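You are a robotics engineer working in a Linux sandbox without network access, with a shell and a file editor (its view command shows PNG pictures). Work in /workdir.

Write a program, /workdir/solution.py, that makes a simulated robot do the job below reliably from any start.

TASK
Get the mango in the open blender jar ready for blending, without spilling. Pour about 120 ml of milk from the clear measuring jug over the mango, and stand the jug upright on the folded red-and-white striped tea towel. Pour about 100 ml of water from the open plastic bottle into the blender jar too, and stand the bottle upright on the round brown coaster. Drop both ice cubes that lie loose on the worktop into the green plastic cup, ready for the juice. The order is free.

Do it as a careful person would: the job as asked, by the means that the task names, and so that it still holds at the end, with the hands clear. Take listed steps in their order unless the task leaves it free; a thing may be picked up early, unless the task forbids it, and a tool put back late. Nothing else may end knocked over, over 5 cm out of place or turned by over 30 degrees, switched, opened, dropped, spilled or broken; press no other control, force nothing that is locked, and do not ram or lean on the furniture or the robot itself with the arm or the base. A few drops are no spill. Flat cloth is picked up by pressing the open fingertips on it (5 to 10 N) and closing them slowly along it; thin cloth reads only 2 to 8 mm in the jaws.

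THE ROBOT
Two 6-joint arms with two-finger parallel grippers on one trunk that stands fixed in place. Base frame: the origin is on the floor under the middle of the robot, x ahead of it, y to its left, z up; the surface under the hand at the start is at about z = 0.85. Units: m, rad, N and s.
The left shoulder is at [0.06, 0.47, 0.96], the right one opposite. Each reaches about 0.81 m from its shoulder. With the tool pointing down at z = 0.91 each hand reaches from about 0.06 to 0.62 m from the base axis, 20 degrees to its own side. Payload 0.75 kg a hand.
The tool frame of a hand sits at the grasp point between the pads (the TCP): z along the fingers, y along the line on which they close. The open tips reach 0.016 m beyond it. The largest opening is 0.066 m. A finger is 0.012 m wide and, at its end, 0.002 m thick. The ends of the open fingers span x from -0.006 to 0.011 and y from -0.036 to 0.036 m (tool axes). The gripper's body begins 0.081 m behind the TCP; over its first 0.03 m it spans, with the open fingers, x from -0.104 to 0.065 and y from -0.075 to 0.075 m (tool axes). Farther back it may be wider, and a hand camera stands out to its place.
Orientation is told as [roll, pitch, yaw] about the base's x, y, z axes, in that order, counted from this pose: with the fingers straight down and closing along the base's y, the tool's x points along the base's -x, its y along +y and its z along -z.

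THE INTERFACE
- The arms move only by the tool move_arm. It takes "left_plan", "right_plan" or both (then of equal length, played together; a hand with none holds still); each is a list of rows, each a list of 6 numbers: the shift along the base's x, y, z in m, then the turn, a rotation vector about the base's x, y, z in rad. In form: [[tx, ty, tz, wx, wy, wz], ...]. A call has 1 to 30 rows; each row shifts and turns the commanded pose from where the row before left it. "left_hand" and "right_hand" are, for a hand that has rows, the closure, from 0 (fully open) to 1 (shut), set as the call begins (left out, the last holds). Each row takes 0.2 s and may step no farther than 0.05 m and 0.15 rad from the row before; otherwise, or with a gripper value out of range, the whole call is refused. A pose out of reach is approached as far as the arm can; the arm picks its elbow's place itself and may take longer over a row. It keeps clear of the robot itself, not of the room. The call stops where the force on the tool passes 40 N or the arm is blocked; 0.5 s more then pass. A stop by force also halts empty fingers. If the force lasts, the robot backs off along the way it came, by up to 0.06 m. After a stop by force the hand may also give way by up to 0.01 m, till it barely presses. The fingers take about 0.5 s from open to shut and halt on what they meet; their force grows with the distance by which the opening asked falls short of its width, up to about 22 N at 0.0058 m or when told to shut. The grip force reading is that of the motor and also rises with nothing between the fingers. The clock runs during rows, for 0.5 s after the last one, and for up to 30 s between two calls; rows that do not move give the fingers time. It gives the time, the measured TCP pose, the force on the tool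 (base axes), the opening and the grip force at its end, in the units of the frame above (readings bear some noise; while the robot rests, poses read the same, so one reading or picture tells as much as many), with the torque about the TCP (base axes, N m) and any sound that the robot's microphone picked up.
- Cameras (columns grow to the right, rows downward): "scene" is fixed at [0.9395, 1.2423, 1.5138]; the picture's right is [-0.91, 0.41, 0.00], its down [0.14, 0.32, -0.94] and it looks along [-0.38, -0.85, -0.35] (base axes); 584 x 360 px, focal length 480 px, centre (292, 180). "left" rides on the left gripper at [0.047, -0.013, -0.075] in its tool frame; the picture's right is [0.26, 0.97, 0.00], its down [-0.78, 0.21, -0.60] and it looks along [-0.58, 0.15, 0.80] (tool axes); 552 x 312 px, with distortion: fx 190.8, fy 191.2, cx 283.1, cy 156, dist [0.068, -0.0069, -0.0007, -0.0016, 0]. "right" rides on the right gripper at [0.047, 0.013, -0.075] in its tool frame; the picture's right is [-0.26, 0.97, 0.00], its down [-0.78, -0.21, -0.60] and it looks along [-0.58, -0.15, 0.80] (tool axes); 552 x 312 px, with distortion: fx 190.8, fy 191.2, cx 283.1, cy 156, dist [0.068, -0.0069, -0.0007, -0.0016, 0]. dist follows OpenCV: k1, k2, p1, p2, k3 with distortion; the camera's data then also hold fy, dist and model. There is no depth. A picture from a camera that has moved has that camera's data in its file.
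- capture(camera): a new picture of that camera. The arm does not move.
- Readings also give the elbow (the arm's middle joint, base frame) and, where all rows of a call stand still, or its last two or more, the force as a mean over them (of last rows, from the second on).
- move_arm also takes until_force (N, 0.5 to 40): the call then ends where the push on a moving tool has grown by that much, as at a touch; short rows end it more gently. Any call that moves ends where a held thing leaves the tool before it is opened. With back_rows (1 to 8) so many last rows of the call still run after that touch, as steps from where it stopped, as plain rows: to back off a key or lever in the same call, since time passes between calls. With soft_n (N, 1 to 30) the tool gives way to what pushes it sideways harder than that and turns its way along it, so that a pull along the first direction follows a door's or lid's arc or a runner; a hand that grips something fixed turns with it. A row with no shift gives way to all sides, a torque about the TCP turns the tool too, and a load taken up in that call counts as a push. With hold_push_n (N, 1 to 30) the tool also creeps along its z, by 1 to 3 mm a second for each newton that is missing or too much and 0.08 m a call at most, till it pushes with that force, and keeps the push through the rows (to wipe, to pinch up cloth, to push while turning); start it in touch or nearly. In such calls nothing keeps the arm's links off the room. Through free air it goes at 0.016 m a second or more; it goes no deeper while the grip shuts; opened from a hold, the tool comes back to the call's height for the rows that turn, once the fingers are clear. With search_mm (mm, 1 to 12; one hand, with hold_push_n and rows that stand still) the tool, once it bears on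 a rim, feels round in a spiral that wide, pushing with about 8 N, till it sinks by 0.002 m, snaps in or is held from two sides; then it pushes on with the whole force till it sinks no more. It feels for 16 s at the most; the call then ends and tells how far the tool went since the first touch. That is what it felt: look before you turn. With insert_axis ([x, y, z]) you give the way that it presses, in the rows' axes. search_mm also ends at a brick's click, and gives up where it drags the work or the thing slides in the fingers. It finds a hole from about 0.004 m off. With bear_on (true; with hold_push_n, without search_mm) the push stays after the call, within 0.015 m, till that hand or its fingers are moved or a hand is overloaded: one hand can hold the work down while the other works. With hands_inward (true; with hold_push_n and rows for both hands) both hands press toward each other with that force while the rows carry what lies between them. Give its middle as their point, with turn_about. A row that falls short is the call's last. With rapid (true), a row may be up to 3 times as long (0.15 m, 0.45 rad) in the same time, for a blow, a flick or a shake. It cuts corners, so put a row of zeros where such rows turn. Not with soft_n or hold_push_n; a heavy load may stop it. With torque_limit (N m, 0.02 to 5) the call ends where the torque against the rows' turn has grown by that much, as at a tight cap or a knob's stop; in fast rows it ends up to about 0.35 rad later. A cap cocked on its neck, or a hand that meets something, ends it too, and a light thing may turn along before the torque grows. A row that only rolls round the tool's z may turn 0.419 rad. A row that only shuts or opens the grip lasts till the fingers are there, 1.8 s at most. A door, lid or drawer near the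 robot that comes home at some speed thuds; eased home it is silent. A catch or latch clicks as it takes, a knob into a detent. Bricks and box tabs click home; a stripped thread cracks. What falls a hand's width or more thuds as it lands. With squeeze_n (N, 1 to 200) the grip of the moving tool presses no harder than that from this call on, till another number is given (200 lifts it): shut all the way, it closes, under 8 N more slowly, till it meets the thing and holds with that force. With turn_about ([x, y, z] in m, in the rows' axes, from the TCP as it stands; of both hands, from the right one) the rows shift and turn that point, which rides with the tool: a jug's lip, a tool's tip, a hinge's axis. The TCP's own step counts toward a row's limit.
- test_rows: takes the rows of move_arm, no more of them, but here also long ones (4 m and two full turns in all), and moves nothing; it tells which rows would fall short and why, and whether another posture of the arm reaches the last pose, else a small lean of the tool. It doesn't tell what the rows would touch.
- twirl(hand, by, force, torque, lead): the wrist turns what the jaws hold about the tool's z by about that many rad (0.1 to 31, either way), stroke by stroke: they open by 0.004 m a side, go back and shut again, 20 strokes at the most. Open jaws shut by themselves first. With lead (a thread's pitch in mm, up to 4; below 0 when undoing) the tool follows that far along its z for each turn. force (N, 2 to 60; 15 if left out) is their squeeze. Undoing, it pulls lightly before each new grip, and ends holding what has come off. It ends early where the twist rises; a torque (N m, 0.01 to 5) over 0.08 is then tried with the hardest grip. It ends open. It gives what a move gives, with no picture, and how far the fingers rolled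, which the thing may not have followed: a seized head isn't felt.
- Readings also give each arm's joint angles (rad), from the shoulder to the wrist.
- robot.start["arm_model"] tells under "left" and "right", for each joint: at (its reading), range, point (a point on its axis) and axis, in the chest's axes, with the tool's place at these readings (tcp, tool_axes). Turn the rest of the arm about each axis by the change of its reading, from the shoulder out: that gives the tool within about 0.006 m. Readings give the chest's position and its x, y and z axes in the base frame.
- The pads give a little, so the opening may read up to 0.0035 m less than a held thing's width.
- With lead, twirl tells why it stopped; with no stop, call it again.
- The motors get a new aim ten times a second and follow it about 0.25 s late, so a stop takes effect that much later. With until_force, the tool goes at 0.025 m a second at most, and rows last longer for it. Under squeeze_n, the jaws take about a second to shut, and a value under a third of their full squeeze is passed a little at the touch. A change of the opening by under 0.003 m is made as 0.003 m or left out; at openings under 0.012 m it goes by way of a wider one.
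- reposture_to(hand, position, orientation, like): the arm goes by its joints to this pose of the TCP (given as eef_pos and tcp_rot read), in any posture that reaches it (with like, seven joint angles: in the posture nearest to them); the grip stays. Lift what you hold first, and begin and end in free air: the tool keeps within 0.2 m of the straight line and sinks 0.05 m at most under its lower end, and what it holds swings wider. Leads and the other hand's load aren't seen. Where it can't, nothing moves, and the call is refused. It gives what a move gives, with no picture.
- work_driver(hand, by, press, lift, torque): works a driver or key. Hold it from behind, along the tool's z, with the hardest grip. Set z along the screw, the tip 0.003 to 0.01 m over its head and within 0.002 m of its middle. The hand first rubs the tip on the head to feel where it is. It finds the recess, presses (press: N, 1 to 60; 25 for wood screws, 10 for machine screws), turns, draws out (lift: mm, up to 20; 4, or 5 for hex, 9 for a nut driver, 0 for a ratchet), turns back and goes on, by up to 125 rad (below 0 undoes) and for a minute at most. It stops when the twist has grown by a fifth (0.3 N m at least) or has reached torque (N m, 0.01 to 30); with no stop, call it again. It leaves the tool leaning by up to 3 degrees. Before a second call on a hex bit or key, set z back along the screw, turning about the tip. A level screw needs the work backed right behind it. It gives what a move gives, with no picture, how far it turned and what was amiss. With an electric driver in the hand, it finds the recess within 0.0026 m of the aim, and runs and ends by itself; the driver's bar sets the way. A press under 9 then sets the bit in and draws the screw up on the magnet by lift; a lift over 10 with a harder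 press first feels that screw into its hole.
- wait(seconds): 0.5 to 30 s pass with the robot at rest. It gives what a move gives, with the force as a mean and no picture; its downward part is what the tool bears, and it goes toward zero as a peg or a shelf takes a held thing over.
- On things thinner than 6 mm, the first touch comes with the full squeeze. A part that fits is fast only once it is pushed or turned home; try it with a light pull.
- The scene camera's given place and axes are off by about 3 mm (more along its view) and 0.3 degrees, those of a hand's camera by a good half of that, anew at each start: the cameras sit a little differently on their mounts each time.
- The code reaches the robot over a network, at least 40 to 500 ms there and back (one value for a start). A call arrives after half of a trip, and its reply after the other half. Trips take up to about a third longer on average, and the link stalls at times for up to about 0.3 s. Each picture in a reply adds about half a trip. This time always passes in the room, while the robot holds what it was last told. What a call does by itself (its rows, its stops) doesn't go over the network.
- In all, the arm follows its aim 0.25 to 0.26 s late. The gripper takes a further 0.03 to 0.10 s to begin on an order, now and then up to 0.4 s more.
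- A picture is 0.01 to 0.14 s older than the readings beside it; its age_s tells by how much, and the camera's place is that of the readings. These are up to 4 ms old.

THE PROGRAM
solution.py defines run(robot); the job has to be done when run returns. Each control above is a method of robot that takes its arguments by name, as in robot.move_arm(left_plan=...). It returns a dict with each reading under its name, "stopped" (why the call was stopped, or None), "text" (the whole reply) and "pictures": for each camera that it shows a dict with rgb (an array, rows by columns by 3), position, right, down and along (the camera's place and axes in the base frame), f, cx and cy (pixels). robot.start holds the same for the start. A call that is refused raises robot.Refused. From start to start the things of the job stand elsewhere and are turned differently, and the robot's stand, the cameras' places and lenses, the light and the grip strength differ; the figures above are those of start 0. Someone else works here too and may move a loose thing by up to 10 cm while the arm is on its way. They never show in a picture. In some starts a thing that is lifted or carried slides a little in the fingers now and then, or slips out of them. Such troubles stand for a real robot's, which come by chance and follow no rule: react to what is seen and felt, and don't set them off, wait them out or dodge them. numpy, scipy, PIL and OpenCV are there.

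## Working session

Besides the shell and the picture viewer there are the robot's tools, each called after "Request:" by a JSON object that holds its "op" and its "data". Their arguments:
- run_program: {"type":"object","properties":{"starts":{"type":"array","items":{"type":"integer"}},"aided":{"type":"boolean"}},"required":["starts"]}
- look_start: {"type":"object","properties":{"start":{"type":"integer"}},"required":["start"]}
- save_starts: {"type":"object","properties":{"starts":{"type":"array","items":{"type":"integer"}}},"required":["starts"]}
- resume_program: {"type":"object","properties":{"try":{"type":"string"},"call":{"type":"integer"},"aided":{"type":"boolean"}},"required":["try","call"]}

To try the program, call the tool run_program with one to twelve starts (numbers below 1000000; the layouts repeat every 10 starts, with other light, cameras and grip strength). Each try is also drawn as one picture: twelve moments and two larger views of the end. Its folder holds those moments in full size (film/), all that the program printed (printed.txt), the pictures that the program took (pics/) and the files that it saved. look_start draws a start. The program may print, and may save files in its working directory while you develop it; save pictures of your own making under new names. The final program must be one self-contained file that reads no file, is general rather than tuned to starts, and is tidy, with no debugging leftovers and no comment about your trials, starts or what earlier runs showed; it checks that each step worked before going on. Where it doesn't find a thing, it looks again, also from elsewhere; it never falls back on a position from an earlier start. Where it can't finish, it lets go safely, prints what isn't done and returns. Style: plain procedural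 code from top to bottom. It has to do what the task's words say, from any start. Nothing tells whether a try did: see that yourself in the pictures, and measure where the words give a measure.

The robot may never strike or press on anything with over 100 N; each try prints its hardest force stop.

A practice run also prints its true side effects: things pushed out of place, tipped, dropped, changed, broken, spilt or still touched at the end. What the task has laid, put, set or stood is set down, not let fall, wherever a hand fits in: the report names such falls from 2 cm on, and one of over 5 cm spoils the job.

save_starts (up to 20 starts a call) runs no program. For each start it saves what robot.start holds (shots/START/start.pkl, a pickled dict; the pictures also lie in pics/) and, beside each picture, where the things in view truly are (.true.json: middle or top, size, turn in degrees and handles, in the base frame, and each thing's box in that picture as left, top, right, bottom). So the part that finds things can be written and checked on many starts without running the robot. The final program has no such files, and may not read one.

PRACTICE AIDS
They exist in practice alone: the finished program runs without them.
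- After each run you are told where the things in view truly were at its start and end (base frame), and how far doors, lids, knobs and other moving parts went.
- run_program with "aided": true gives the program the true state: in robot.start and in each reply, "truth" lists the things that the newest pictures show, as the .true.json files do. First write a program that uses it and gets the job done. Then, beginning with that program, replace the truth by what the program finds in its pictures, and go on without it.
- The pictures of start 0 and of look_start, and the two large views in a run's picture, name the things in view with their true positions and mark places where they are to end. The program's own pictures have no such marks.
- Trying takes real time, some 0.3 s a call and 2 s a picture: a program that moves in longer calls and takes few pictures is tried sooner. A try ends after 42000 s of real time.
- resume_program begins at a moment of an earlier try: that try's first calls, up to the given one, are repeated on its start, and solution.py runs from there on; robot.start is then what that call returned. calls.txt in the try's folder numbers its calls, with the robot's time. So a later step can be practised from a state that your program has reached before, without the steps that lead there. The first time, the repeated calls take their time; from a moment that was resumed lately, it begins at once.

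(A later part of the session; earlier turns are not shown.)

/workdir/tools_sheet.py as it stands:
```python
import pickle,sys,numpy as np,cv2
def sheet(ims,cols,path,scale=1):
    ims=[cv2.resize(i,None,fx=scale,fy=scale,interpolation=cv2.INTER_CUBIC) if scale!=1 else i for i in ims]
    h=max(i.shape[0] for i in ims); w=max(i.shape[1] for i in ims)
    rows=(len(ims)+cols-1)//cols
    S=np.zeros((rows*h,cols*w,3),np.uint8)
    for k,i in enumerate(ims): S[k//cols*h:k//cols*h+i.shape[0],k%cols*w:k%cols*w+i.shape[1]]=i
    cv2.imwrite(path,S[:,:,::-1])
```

View /workdir/tmp/a.png

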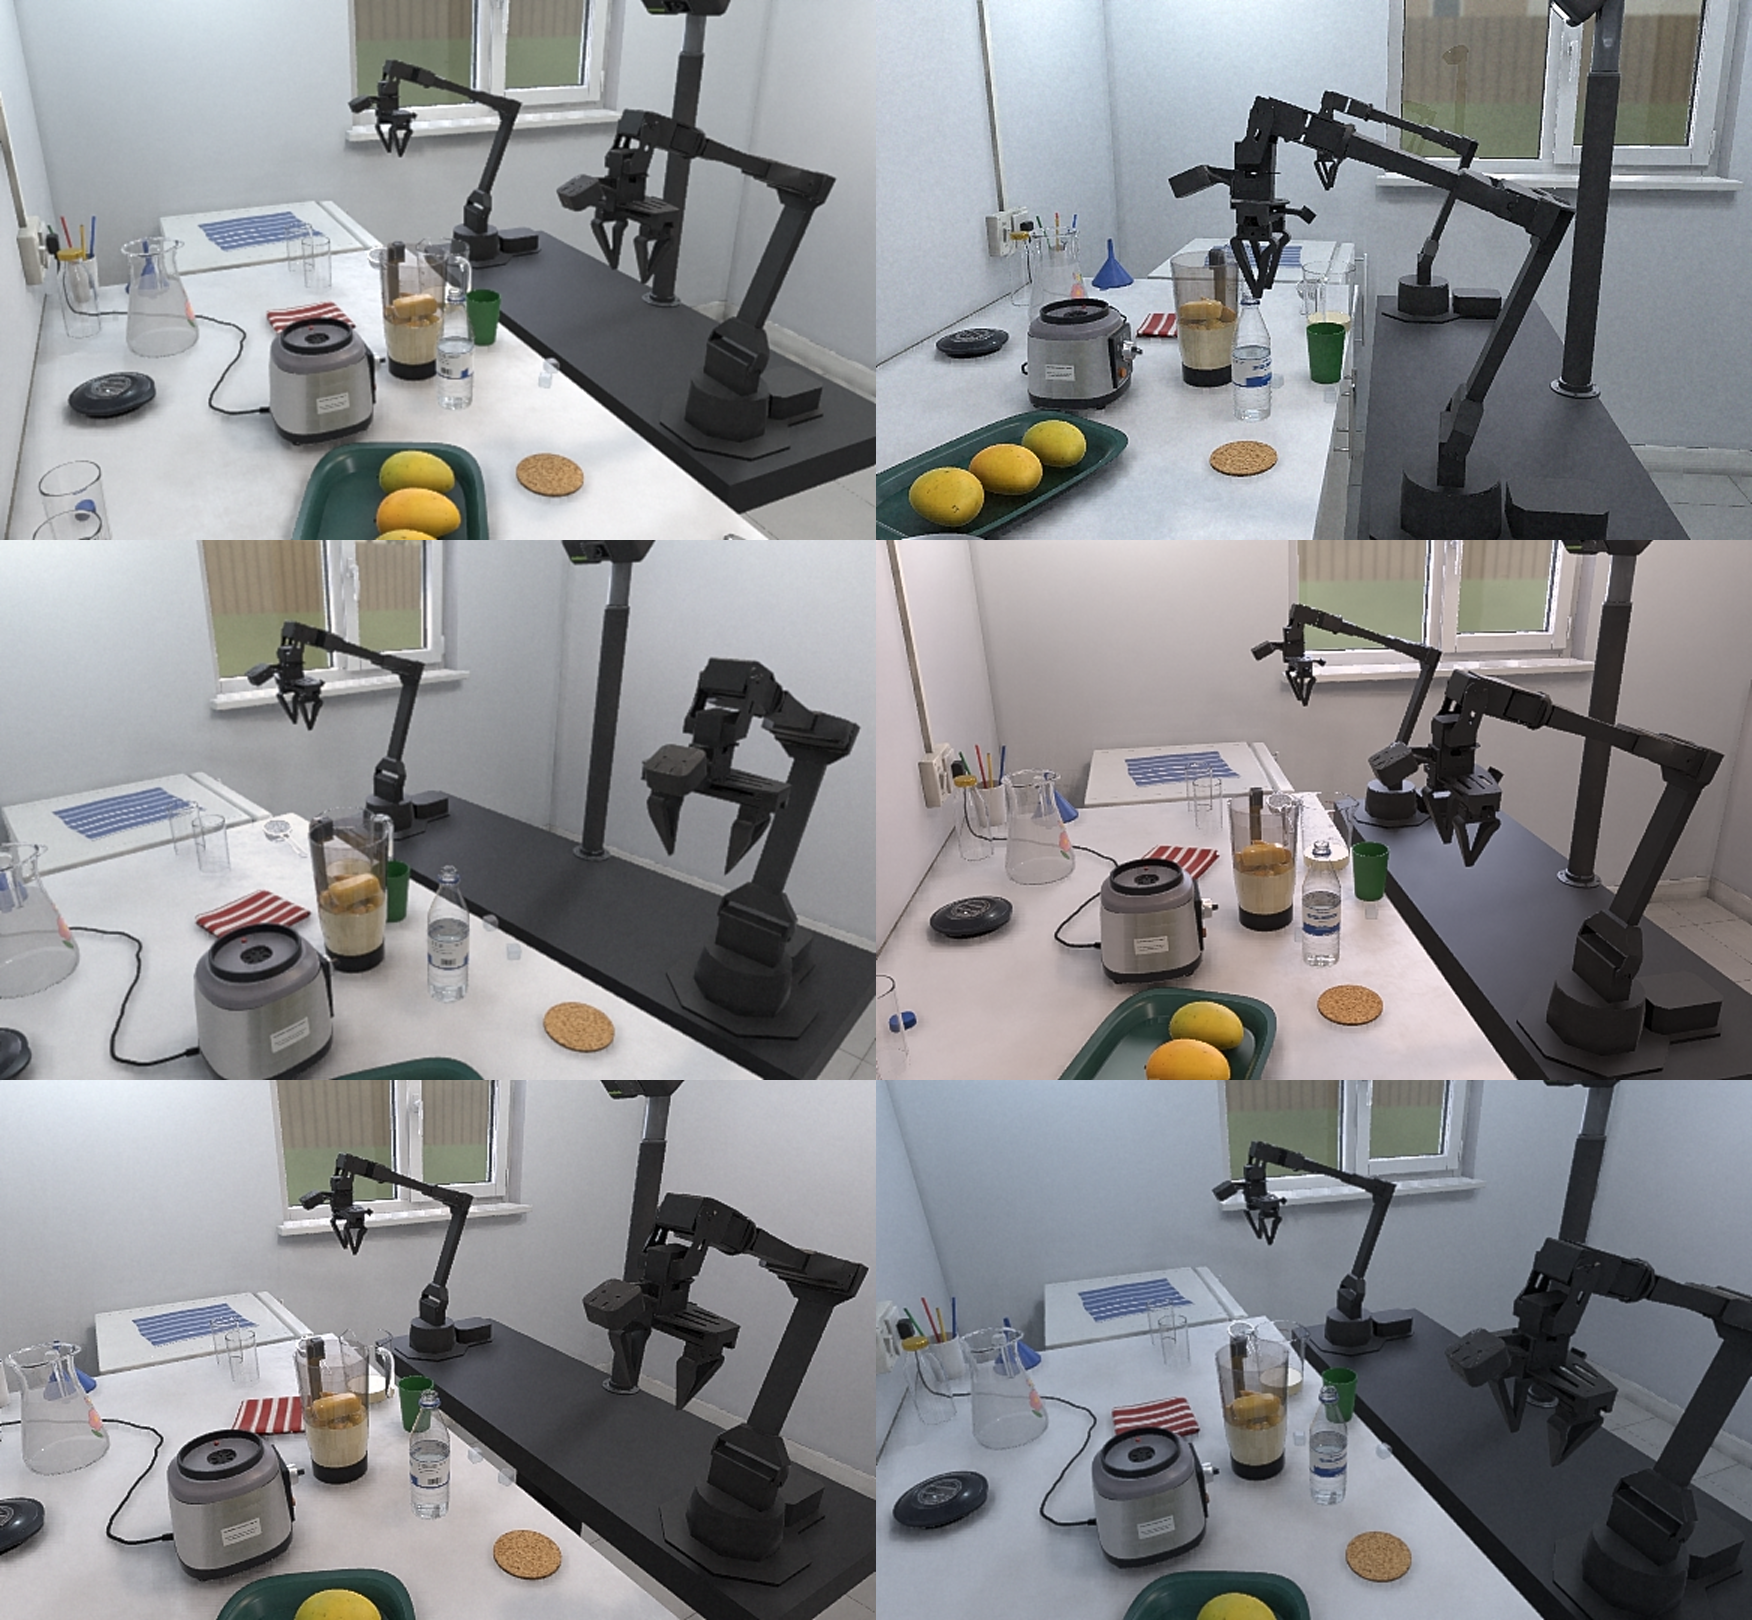

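View /workdir/tmp/b.png

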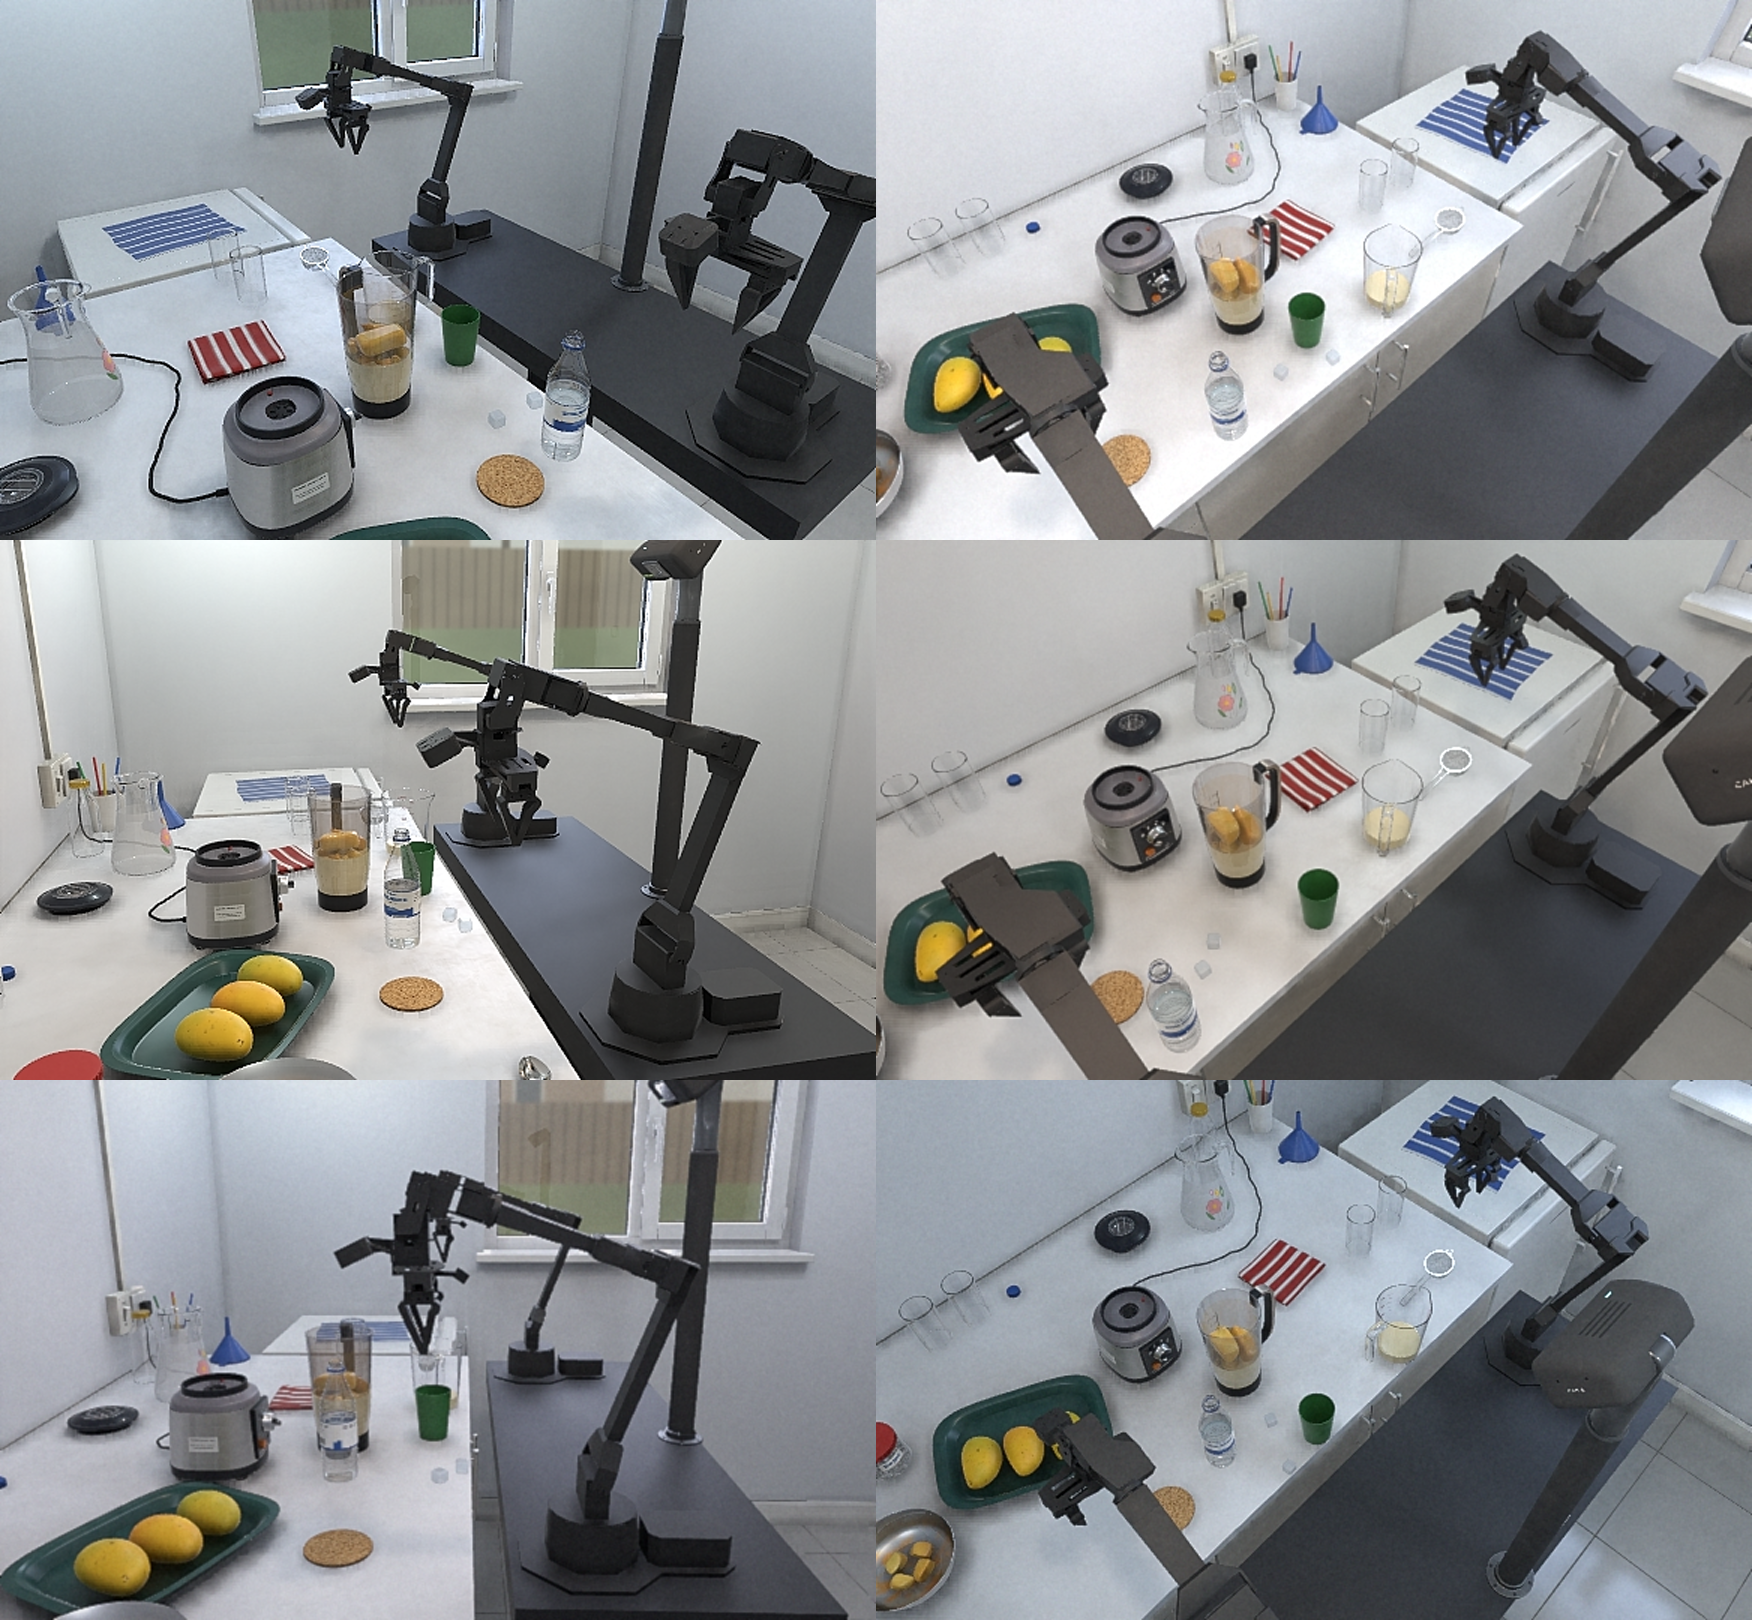

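```bash
cd /workdir; python3 -c "
from tools_sheet import *
import json
ims=[]
for s in [7,9,11,19,4,5,12,17]:
    d=pickle.load(open(f'shots/{s}/start.pkl','rb'))
    T=json.load(open(f'shots/{s}/pics/000_scene.true.json'))['things']
    for n in ['measuring jug','blender jar','water bottle']:
        b=[t for t in T if t['name']==n][0]['box']
        cx,cy=(b[0]+b[2])//2,(b[1]+b[3])//2
        im=cv2.getRectSubPix(d['pictures']['scene']['rgb'],(66,100),(cx,cy))
        ims.append(im)
sheet(ims,8,'tmp/a.png',3.5)
"
```

```text
(no output)
```

View /workdir/tmp/a.png

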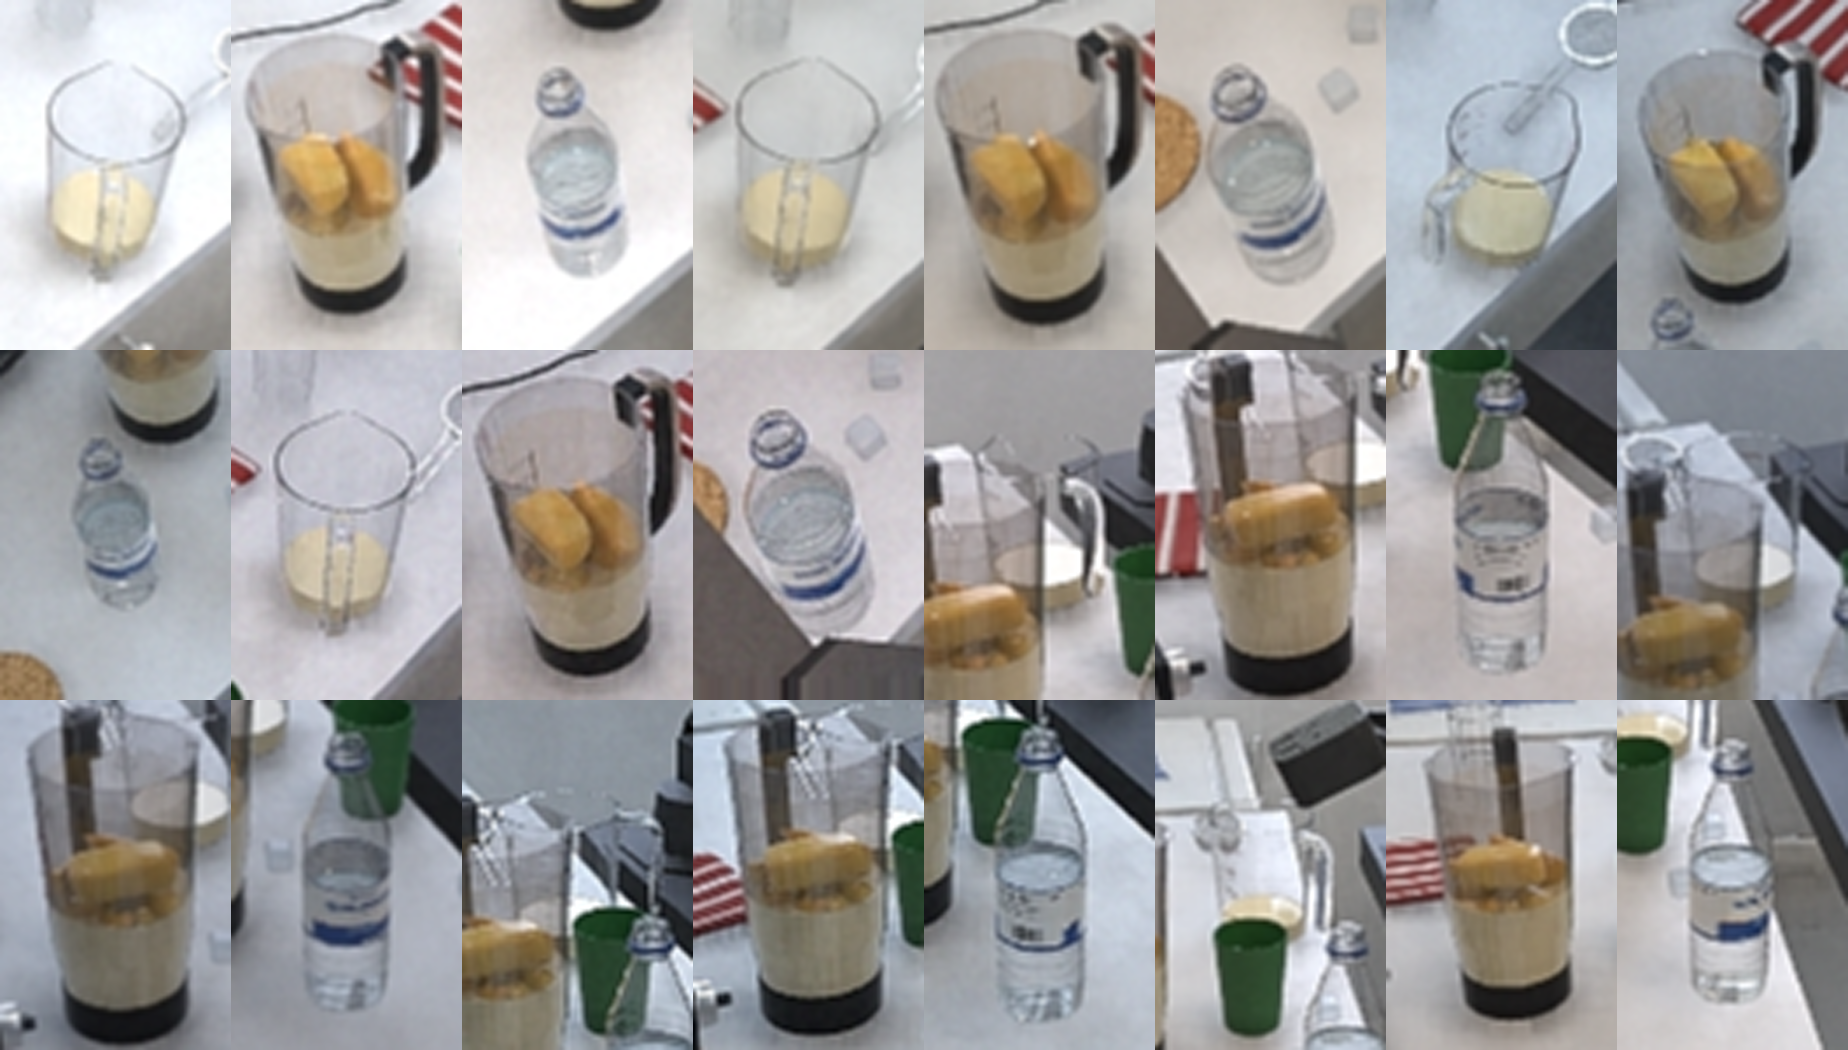

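```bash
cd /workdir; cat > solution.py <<'E'
import numpy as np, pickle, time
from scipy.spatial.transform import Rotation as Rot
R0=np.diag([-1.,1,-1])
def rpy2R(r): return Rot.from_euler('xyz',r).as_matrix()@R0
def pose(r,h): return np.array(r[h+'_eef_pos']),rpy2R(r[h+'_tcp_rot'])
def rows(p0,R0_,p1,R1,v=0.03,w=0.12):
    d=p1-p0; rv=Rot.from_matrix(R1@R0_.T).as_rotvec()
    n=max(1,int(np.ceil(max(np.linalg.norm(d)/v,np.linalg.norm(rv)/w))))
    return [list(d/n)+list(rv/n)]*n
def run(robot):
    r=robot.start
    print([a for a in dir(robot) if not a.startswith('_')])
    print(r.keys())
    for t in r['truth']: print(t)
    cmd={h:pose(r,h) for h in('left','right')}
    def go(h,p,e):
        p=np.array(p,float);R=rpy2R(e)
        t=time.time()
        r=robot.move_arm(**{h+'_plan':rows(*cmd[h],p,R)})
        cmd[h]=(p,R)
        print('>>',h,p,e,time.time()-t,list(r['pictures']),'\n',r['text'])
        return r
    r=go('right',[0.22,-0.25,1.16],[0,0,0.5])
    print(r.keys())
    for t in r['truth']: print(t)
    r=robot.capture(camera='right'); print(r['text'],r.keys())
    r=go('left',[0.22,0.25,1.16],[0,0,-0.5])
    r=robot.wait(seconds=1); print(r['text'])
    r=robot.test_rows(left_plan=[[0,0,0,0,-1.5,0],[0.1,0,-0.2,0,0,0]]); print(r)
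    r=robot.move_arm(left_plan=[[0]*6]); print(r['text'])
    r=robot.move_arm(left_plan=[[0]*6]); print(r['text'])
    r=go('right',[0.2,-0.3,1.05],[0,-0.3,0.7])
    r=robot.capture(camera='right')
    r=go('left',[0.3,0.33,1.0],[0,-0.5,-0.5])
    r=robot.capture(camera='left')
E
```

```text
(no output)
```

Request:
{"op": "run_program", "data": {"starts": [0], "aided": true}}

```text
start 0: the program ran to its end; ended at 11 s after 11 calls; force stops 0; side effects: none; picture: runs/002_start0/film.png
truly, at the start (base frame, m): measuring jug middle [0.304, -0.139, 0.922], turned 98.0 degrees; blender jar middle [0.48, 0.076, 0.966], turned -90.0 degrees; folded tea towel middle [0.611, -0.185, 0.858], turned 92.0 degrees; water bottle middle [0.462, 0.243, 0.956], turned 5.0 degrees; coaster middle [0.423, 0.491, 0.853], turned 80.0 degrees; plastic cup middle [0.305, 0.044, 0.9], turned 18.0 degrees; ice cube middle [0.285, 0.258, 0.861], turned 46.0 degrees; tea strainer middle [0.35, -0.4, 0.874], turned -90.0 degrees; drinking glass middle [0.55, -0.5, 0.912], turned -30.0 degrees; drinking glass middle [0.54, -0.37, 0.912], turned -50.0 degrees; spoon middle [0.29, 0.8, 0.859], turned -90.0 degrees; mango middle [0.618, 0.448, 0.883], turned -28.0 degrees; mango piece middle [0.485, 0.12, 0.989], turned -16.0 degrees; mango piece middle [0.456, 0.115, 0.952], turned -101.0 degrees
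truly, at the end (base frame, m): measuring jug middle [0.304, -0.139, 0.922], turned 98.0 degrees; blender jar middle [0.48, 0.076, 0.966], turned -90.0 degrees; folded tea towel middle [0.611, -0.185, 0.858], turned 92.0 degrees; water bottle middle [0.462, 0.243, 0.956], turned 5.0 degrees; coaster middle [0.423, 0.491, 0.853], turned 80.0 degrees; plastic cup middle [0.305, 0.044, 0.9], turned 18.0 degrees; ice cube middle [0.285, 0.258, 0.861], turned 46.0 degrees; mango piece middle [0.48, 0.148, 0.957], turned 173.0 degrees; mango piece middle [0.456, 0.115, 0.952], turned -101.0 degrees; tea strainer middle [0.35, -0.4, 0.874], turned -90.0 degrees; mango piece middle [0.496, 0.142, 0.96], turned 132.0 degrees; mango piece middle [0.485, 0.12, 0.989], turned -16.0 degrees; mango piece middle [0.466, 0.084, 0.975], turned -21.0 degrees; mango piece middle [0.503, 0.095, 0.959], turned -100.0 degrees; blender speed dial middle [0.595, 0.2, 0.936], turned to 0.0 degrees (shut 0.0, open 120.0); mango piece middle [0.527, 0.09, 0.976], turned 80.0 degrees
truly, parts that move: blender speed dial turns from 0 (shut) to 120 (open) degrees: 0 at the start, 0 to 0 on the way, 0 at the end
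.4
left_eef_pos: [0.219, 0.252, 1.1595]
left_tcp_rot: [0.005, 0.002, -0.501]
left_force: [-4.5, 9.2, -9.4]
left_mean force: [-5.43, 9.16, -9.94]
left_moment: [0.14, -0.04, -0.02]
left_grip_width: 0.066
left_grip_force: 0.0
left_joint angles: [0.942, -0.243, 0.0, 1.496, -0.003, 1.892, 0.44]
left_elbow: [0.0511, 0.4819, 1.2662]
right_eef_pos: [0.2183, -0.2526, 1.1603]
right_tcp_rot: [-0.007, 0.005, 0.497]
right_force: [-4.9, -8.7, -8.3]
right_mean force: [-5.05, -9.14, -8.71]
right_moment: [-0.34, 0.16, 0.04]
right_grip_width: 0.066
right_grip_force: 0.0
right_joint angles: [0.944, -0.241, 0.0, 1.492, -0.003, 1.901, 0.443]
right_elbow: [0.052, -0.4809, 1.266]
left joints allow a turn about the tool's z of: [3.491, -2.618]
chest position: [-0.0003, -0.0, 0.9601]
chest axes: [[1.0, 0.0, 0.0], [0.0, 1.0, 0.0], [0.0, 0.0, 1.0]]
>> right [ 0.2  -0.3   1.05] [0, -0.3, 0.7] 1.2919225692749023 [] 
 time_s: 9.0
left_eef_pos: [0.219, 0.2519, 1.1595]
left_tcp_rot: [0.005, 0.002, -0.501]
left_force: [-4.7, 9.3, -10.3]
left_moment: [0.12, 0.0, 0.01]
left_grip_width: 0.066
left_grip_force: 0.0
left_joint angles: [0.942, -0.243, 0.0, 1.496, -0.003, 1.892, 0.44]
left_elbow: [0.0522, 0.482, 1.2659]
right_eef_pos: [0.1988, -0.2991, 1.0508]
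right_tcp_rot: [-0.002, -0.284, 0.693]
right_force: [5.6, 8.2, 6.7]
right_moment: [-0.24, 0.32, -0.05]
right_grip_width: 0.066
right_grip_force: 0.1
right_joint angles: [0.956, -0.651, 0.0, 2.196, -0.077, 1.323, 0.271]
right_elbow: [-0.0171, -0.5803, 1.235]
right joints allow a turn about the tool's z of: [2.793, -3.316]
chest position: [-0.0003, -0.0, 0.9601]
chest axes: [[1.0, 0.0, 0.0], [0.0, 1.0, 0.0], [0.0, 0.0, 1.0]]
>> left [0.3  0.33 1.  ] [0, -0.5, -0.5] 2.0980966091156006 [] 
 time_s: 11.0
left_eef_pos: [0.2978, 0.3289, 0.9978]
left_tcp_rot: [0.005, -0.478, -0.501]
left_force: [10.5, -7.1, 3.0]
left_moment: [0.22, 0.25, 0.05]
left_grip_width: 0.066
left_grip_force: 0.1
left_joint angles: [0.559, -0.552, 0.0, 2.363, -0.042, 0.853, 0.079]
left_elbow: [-0.0299, 0.5259, 1.2472]
right_eef_pos: [0.1991, -0.3002, 1.0494]
right_tcp_rot: [-0.004, -0.291, 0.701]
right_force: [6.2, 8.3, 7.5]
right_moment: [-0.38, 0.21, -0.04]
right_grip_width: 0.066
right_grip_force: 0.0
right_joint angles: [0.953, -0.658, 0.0, 2.206, -0.079, 1.314, 0.26]
right_elbow: [-0.019, -0.581, 1.2339]
left joints allow a turn about the tool's z of: [3.142, -2.967]
chest position: [-0.0003, -0.0, 0.9601]
chest axes: [[1.0, 0.0, 0.0], [0.0, 1.0, 0.0], [0.0, 0.0, 1.0]]
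```

```bash
cd /workdir; ls -R runs/002_start0 | head -40; cat runs/002_start0/calls.txt | cut -c1-200; head -c 6000 runs/002_start0/printed.txt | cut -c1-420 | grep -v "^left_\|^right_\|^chest"; grep -n "falls\|short\|reach" runs/002_start0/printed.txt | cut -c1-1500
```

```text
runs/002_start0:
calls.txt
film
film.png
pics
printed.txt
solution.py

runs/002_start0/film:
00_0s.png
01_0s.png
02_6s.png
03_6s.png
04_6s.png
05_6s.png
06_11s.png
07_11s.png
08_11s.png
09_11s.png
10_11s.png
11_11s.png

runs/002_start0/pics:
000_left.json
000_left.png
000_right.json
000_right.png
000_scene.json
000_scene.png
002_right.json
002_right.png
010_right.json
010_right.png
013_left.json
013_left.png
1 2.1 s move_arm
2 2.2 s capture
3 4.4 s move_arm
4 5.9 s wait
5 6.0 s test_rows
6 6.7 s move_arm
7 7.4 s move_arm
8 9.0 s move_arm
9 9.0 s capture
10 11.0 s move_arm
11 11.0 s capture
['Refused', 'start']
dict_keys(['stopped', 'text', 'time_s', 'left_eef_pos', 'left_tcp_rot', 'left_force', 'left_moment', 'left_grip_width', 'left_grip_force', 'left_joint angles', 'left_elbow', 'right_eef_pos', 'right_tcp_rot', 'right_force', 'right_moment', 'right_grip_width', 'right_grip_force', 'right_joint angles', 'right_elbow', 'chest position', 'chest axes', 'truth', 'pictures', 'arm_model'])
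{'name': 'measuring jug', 'centre': [0.304, -0.139, 0.922], 'size': [0.173, 0.12, 0.145], 'yaw': 98.0, 'tilt': 0, 'foot_top_z': [0.85, 0.995], 'handles': [[0.293, -0.059, 0.93]]}
{'name': 'blender jar', 'centre': [0.48, 0.076, 0.966], 'size': [0.176, 0.124, 0.232], 'yaw': -90.0, 'tilt': 0, 'foot_top_z': [0.85, 1.082], 'handles': [[0.48, -0.005, 1.0]]}
{'name': 'folded tea towel', 'centre': [0.611, -0.185, 0.858], 'size': [0.158, 0.164, 0.017], 'yaw': 92.0, 'tilt': 0, 'foot_top_z': [0.849, 0.867]}
{'name': 'water bottle', 'centre': [0.462, 0.243, 0.956], 'size': [0.064, 0.064, 0.213], 'yaw': 5.0, 'tilt': 0, 'foot_top_z': [0.85, 1.063]}
{'name': 'coaster', 'centre': [0.423, 0.491, 0.853], 'size': [0.1, 0.1, 0.006], 'yaw': 80.0, 'tilt': 0, 'foot_top_z': [0.85, 0.856]}
{'name': 'plastic cup', 'centre': [0.305, 0.044, 0.9], 'size': [0.074, 0.072, 0.1], 'yaw': 18.0, 'tilt': 0, 'foot_top_z': [0.85, 0.95]}
{'name': 'ice cube', 'centre': [0.285, 0.258, 0.861], 'size': [0.023, 0.023, 0.022], 'yaw': 46.0, 'tilt': 0, 'foot_top_z': [0.85, 0.872]}
{'name': 'tea strainer', 'centre': [0.35, -0.4, 0.874], 'size': [0.184, 0.065, 0.047], 'yaw': -90.0, 'tilt': 0, 'foot_top_z': [0.85, 0.897], 'handles': [[0.35, -0.36, 0.864]]}
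{'name': 'drinking glass', 'centre': [0.55, -0.5, 0.912], 'size': [0.068, 0.066, 0.125], 'yaw': -30.0, 'tilt': 0, 'foot_top_z': [0.85, 0.975]}
{'name': 'drinking glass', 'centre': [0.54, -0.37, 0.912], 'size': [0.068, 0.066, 0.125], 'yaw': -50.0, 'tilt': 0, 'foot_top_z': [0.85, 0.975]}
{'name': 'spoon', 'centre': [0.29, 0.8, 0.859], 'size': [0.189, 0.039, 0.018], 'yaw': -90.0, 'tilt': 0, 'foot_top_z': [0.85, 0.868], 'handles': [[0.29, 0.826, 0.858]]}
{'name': 'mango', 'centre': [0.618, 0.448, 0.883], 'size': [0.106, 0.072, 0.058], 'yaw': -28.0, 'tilt': 0, 'foot_top_z': [0.854, 0.912]}
{'name': 'mango piece', 'centre': [0.485, 0.12, 0.989], 'size': [0.078, 0.046, 0.032], 'yaw': -16.0, 'tilt': 11, 'foot_top_z': [0.965, 1.013]}
{'name': 'mango piece', 'centre': [0.456, 0.115, 0.952], 'size': [0.073, 0.043, 0.032], 'yaw': -101.0, 'tilt': 38, 'foot_top_z': [0.918, 0.987]}
>> right [ 0.22 -0.25  1.16] [0, 0, 0.5] 1.9708251953125 [] 
 time_s: 2.1
right joints allow a turn about the tool's z of: [2.618, -3.491]
dict_keys(['stopped', 'text', 'time_s', 'left_eef_pos', 'left_tcp_rot', 'left_force', 'left_moment', 'left_grip_width', 'left_grip_force', 'left_joint angles', 'left_elbow', 'right_eef_pos', 'right_tcp_rot', 'right_force', 'right_moment', 'right_grip_width', 'right_grip_force', 'right_joint angles', 'right_elbow', "right joints allow a turn about the tool's z of", 'chest position', 'chest axes', 'truth', 'pictures'])
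{'name': 'measuring jug', 'centre': [0.304, -0.139, 0.922], 'size': [0.173, 0.12, 0.145], 'yaw': 98.0, 'tilt': 0, 'foot_top_z': [0.85, 0.995], 'handles': [[0.293, -0.059, 0.93]]}
{'name': 'blender jar', 'centre': [0.48, 0.076, 0.966], 'size': [0.176, 0.124, 0.232], 'yaw': -90.0, 'tilt': 0, 'foot_top_z': [0.85, 1.082], 'handles': [[0.48, -0.005, 1.0]]}
{'name': 'folded tea towel', 'centre': [0.611, -0.185, 0.858], 'size': [0.158, 0.164, 0.017], 'yaw': 92.0, 'tilt': 0, 'foot_top_z': [0.849, 0.867]}
{'name': 'water bottle', 'centre': [0.462, 0.243, 0.956], 'size': [0.064, 0.064, 0.213], 'yaw': 5.0, 'tilt': 0, 'foot_top_z': [0.85, 1.063]}
{'name': 'coaster', 'centre': [0.423, 0.491, 0.853], 'size': [0.1, 0.1, 0.006], 'yaw': 80.0, 'tilt': 0, 'foot_top_z': [0.85, 0.856]}
{'name': 'plastic cup', 'centre': [0.305, 0.044, 0.9], 'size': [0.074, 0.072, 0.1], 'yaw': 18.0, 'tilt': 0, 'foot_top_z': [0.85, 0.95]}
{'name': 'ice cube', 'centre': [0.285, 0.258, 0.861], 'size': [0.023, 0.023, 0.022], 'yaw': 46.0, 'tilt': 0, 'foot_top_z': [0.85, 0.872]}
{'name': 'tea strainer', 'centre': [0.35, -0.4, 0.874], 'size': [0.184, 0.065, 0.047], 'yaw': -90.0, 'tilt': 0, 'foot_top_z': [0.85, 0.897], 'handles': [[0.35, -0.36, 0.864]]}
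{'name': 'spoon', 'centre': [0.29, 0.8, 0.859], 'size': [0.189, 0.039, 0.018], 'yaw': -90.0, 'tilt': 0, 'foot_top_z': [0.85, 0.868], 'handles': [[0.29, 0.826, 0.858]]}
{'name': 'mango', 'centre': [0.618, 0.448, 0.883], 'size': [0.106, 0.072, 0.058], 'yaw': -28.0, 'tilt': 0, 'foot_top_z': [0.854, 0.912]}
{'name': 'mango piece', 'centre': [0.485, 0.12, 0.989], 'size': [0.078, 0.046, 0.032], 'yaw': -16.0, 'tilt': 11, 'foot_top_z': [0.965, 1.013]}
{'name': 'drinking glass', 'centre': [0.54, -0.37, 0.912], 'size': [0.068, 0.066, 0.125], 'yaw': -50.0, 'tilt': 0, 'foot_top_z': [0.85, 0.975]}
{'name': 'mango piece', 'centre': [0.456, 0.115, 0.952], 'size': [0.073, 0.043, 0.032], 'yaw': -101.0, 'tilt': 38, 'foot_top_z': [0.918, 0.987]}
taken dict_keys(['stopped', 'text', 'taken', 'truth', 'pictures'])
>> left [0.22 0.25 1.16] [0, 0, -0.5] 1.817690372467041 [] 
 time_s: 4.4
95:{'stopped': None, 'text': 'every row is in reach', 'every row is in reach': '', 'truth': [{'name': 'measuring jug', 'centre': [0.304, -0.139, 0.922], 'size': [0.173, 0.12, 0.145], 'yaw': 98.0, 'tilt': 0, 'foot_top_z': [0.85, 0.995], 'handles': [[0.293, -0.059, 0.93]]}, {'name': 'blender jar', 'centre': [0.48, 0.076, 0.966], 'size': [0.176, 0.124, 0.232], 'yaw': -90.0, 'tilt': 0, 'foot_top_z': [0.85, 1.082], 'handles': [[0.48, -0.005, 1.0]]}, {'name': 'folded tea towel', 'centre': [0.611, -0.185, 0.858], 'size': [0.158, 0.164, 0.017], 'yaw': 92.0, 'tilt': 0, 'foot_top_z': [0.849, 0.867]}, {'name': 'water bottle', 'centre': [0.462, 0.243, 0.956], 'size': [0.064, 0.064, 0.213], 'yaw': 5.0, 'tilt': 0, 'foot_top_z': [0.85, 1.063]}, {'name': 'coaster', 'centre': [0.423, 0.491, 0.853], 'size': [0.1, 0.1, 0.006], 'yaw': 80.0, 'tilt': 0, 'foot_top_z': [0.85, 0.856]}, {'name': 'plastic cup', 'centre': [0.305, 0.044, 0.9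], 'size': [0.074, 0.072, 0.1], 'yaw': 18.0, 'tilt': 0, 'foot_top_z': [0.85, 0.95]}, {'name': 'ice cube', 'centre': [0.285, 0.258, 0.861], 'size': [0.023, 0.023, 0.022], 'yaw': 46.0, 'tilt': 0, 'foot_top_z': [0.85, 0.872]}, {'name': 'mango piece', 'centre': [0.456, 0.115, 0.952], 'size': [0.073, 0.043, 0.032], 'yaw': -101.0, 'tilt': 38, 'foot_top_z': [0.918, 0.987]}, {'name': 'mango piece', 'centre': [0.485, 0.12, 0.989], 'size': [0.078, 0.046, 0.032], 'yaw': -16.0, 'tilt': 11, 'foot_top_z': [0.965, 1.013]}, {'name': 'mango piece', 'centre': [0.466, 0.084, 0.975], 'si
```

```bash
cd /workdir; python3 -c "
from tools_sheet import *
ims=[cv2.imread('runs/002_start0/pics/'+n+'.png')[:,:,::-1] for n in ['002_right','010_right','013_left']]
sheet(ims,2,'tmp/a.png',1.75)
"; cat runs/002_start0/solution.py | wc -l; grep -A6 "^>>" runs/002_start0/printed.txt | head -0; grep "left_eef\|left_tcp\|time_s" runs/002_start0/printed.txt | cut -c1-100 | head -24
```

```text
35
dict_keys(['stopped', 'text', 'time_s', 'left_eef_pos', 'left_tcp_rot', 'left_force', 'left_moment',
 time_s: 2.1
left_eef_pos: [0.3005, 0.4703, 1.1584]
left_tcp_rot: [0.003, 0.004, 0.002]
dict_keys(['stopped', 'text', 'time_s', 'left_eef_pos', 'left_tcp_rot', 'left_force', 'left_moment',
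 time_s: 4.4
left_eef_pos: [0.2191, 0.2529, 1.1594]
left_tcp_rot: [0.005, 0.002, -0.497]
time_s: 5.9
left_eef_pos: [0.219, 0.252, 1.1595]
left_tcp_rot: [0.005, 0.002, -0.501]
time_s: 6.7
left_eef_pos: [0.219, 0.252, 1.1595]
left_tcp_rot: [0.005, 0.002, -0.501]
time_s: 7.4
left_eef_pos: [0.219, 0.252, 1.1595]
left_tcp_rot: [0.005, 0.002, -0.501]
 time_s: 9.0
left_eef_pos: [0.219, 0.2519, 1.1595]
left_tcp_rot: [0.005, 0.002, -0.501]
 time_s: 11.0
left_eef_pos: [0.2978, 0.3289, 0.9978]
left_tcp_rot: [0.005, -0.478, -0.501]
```

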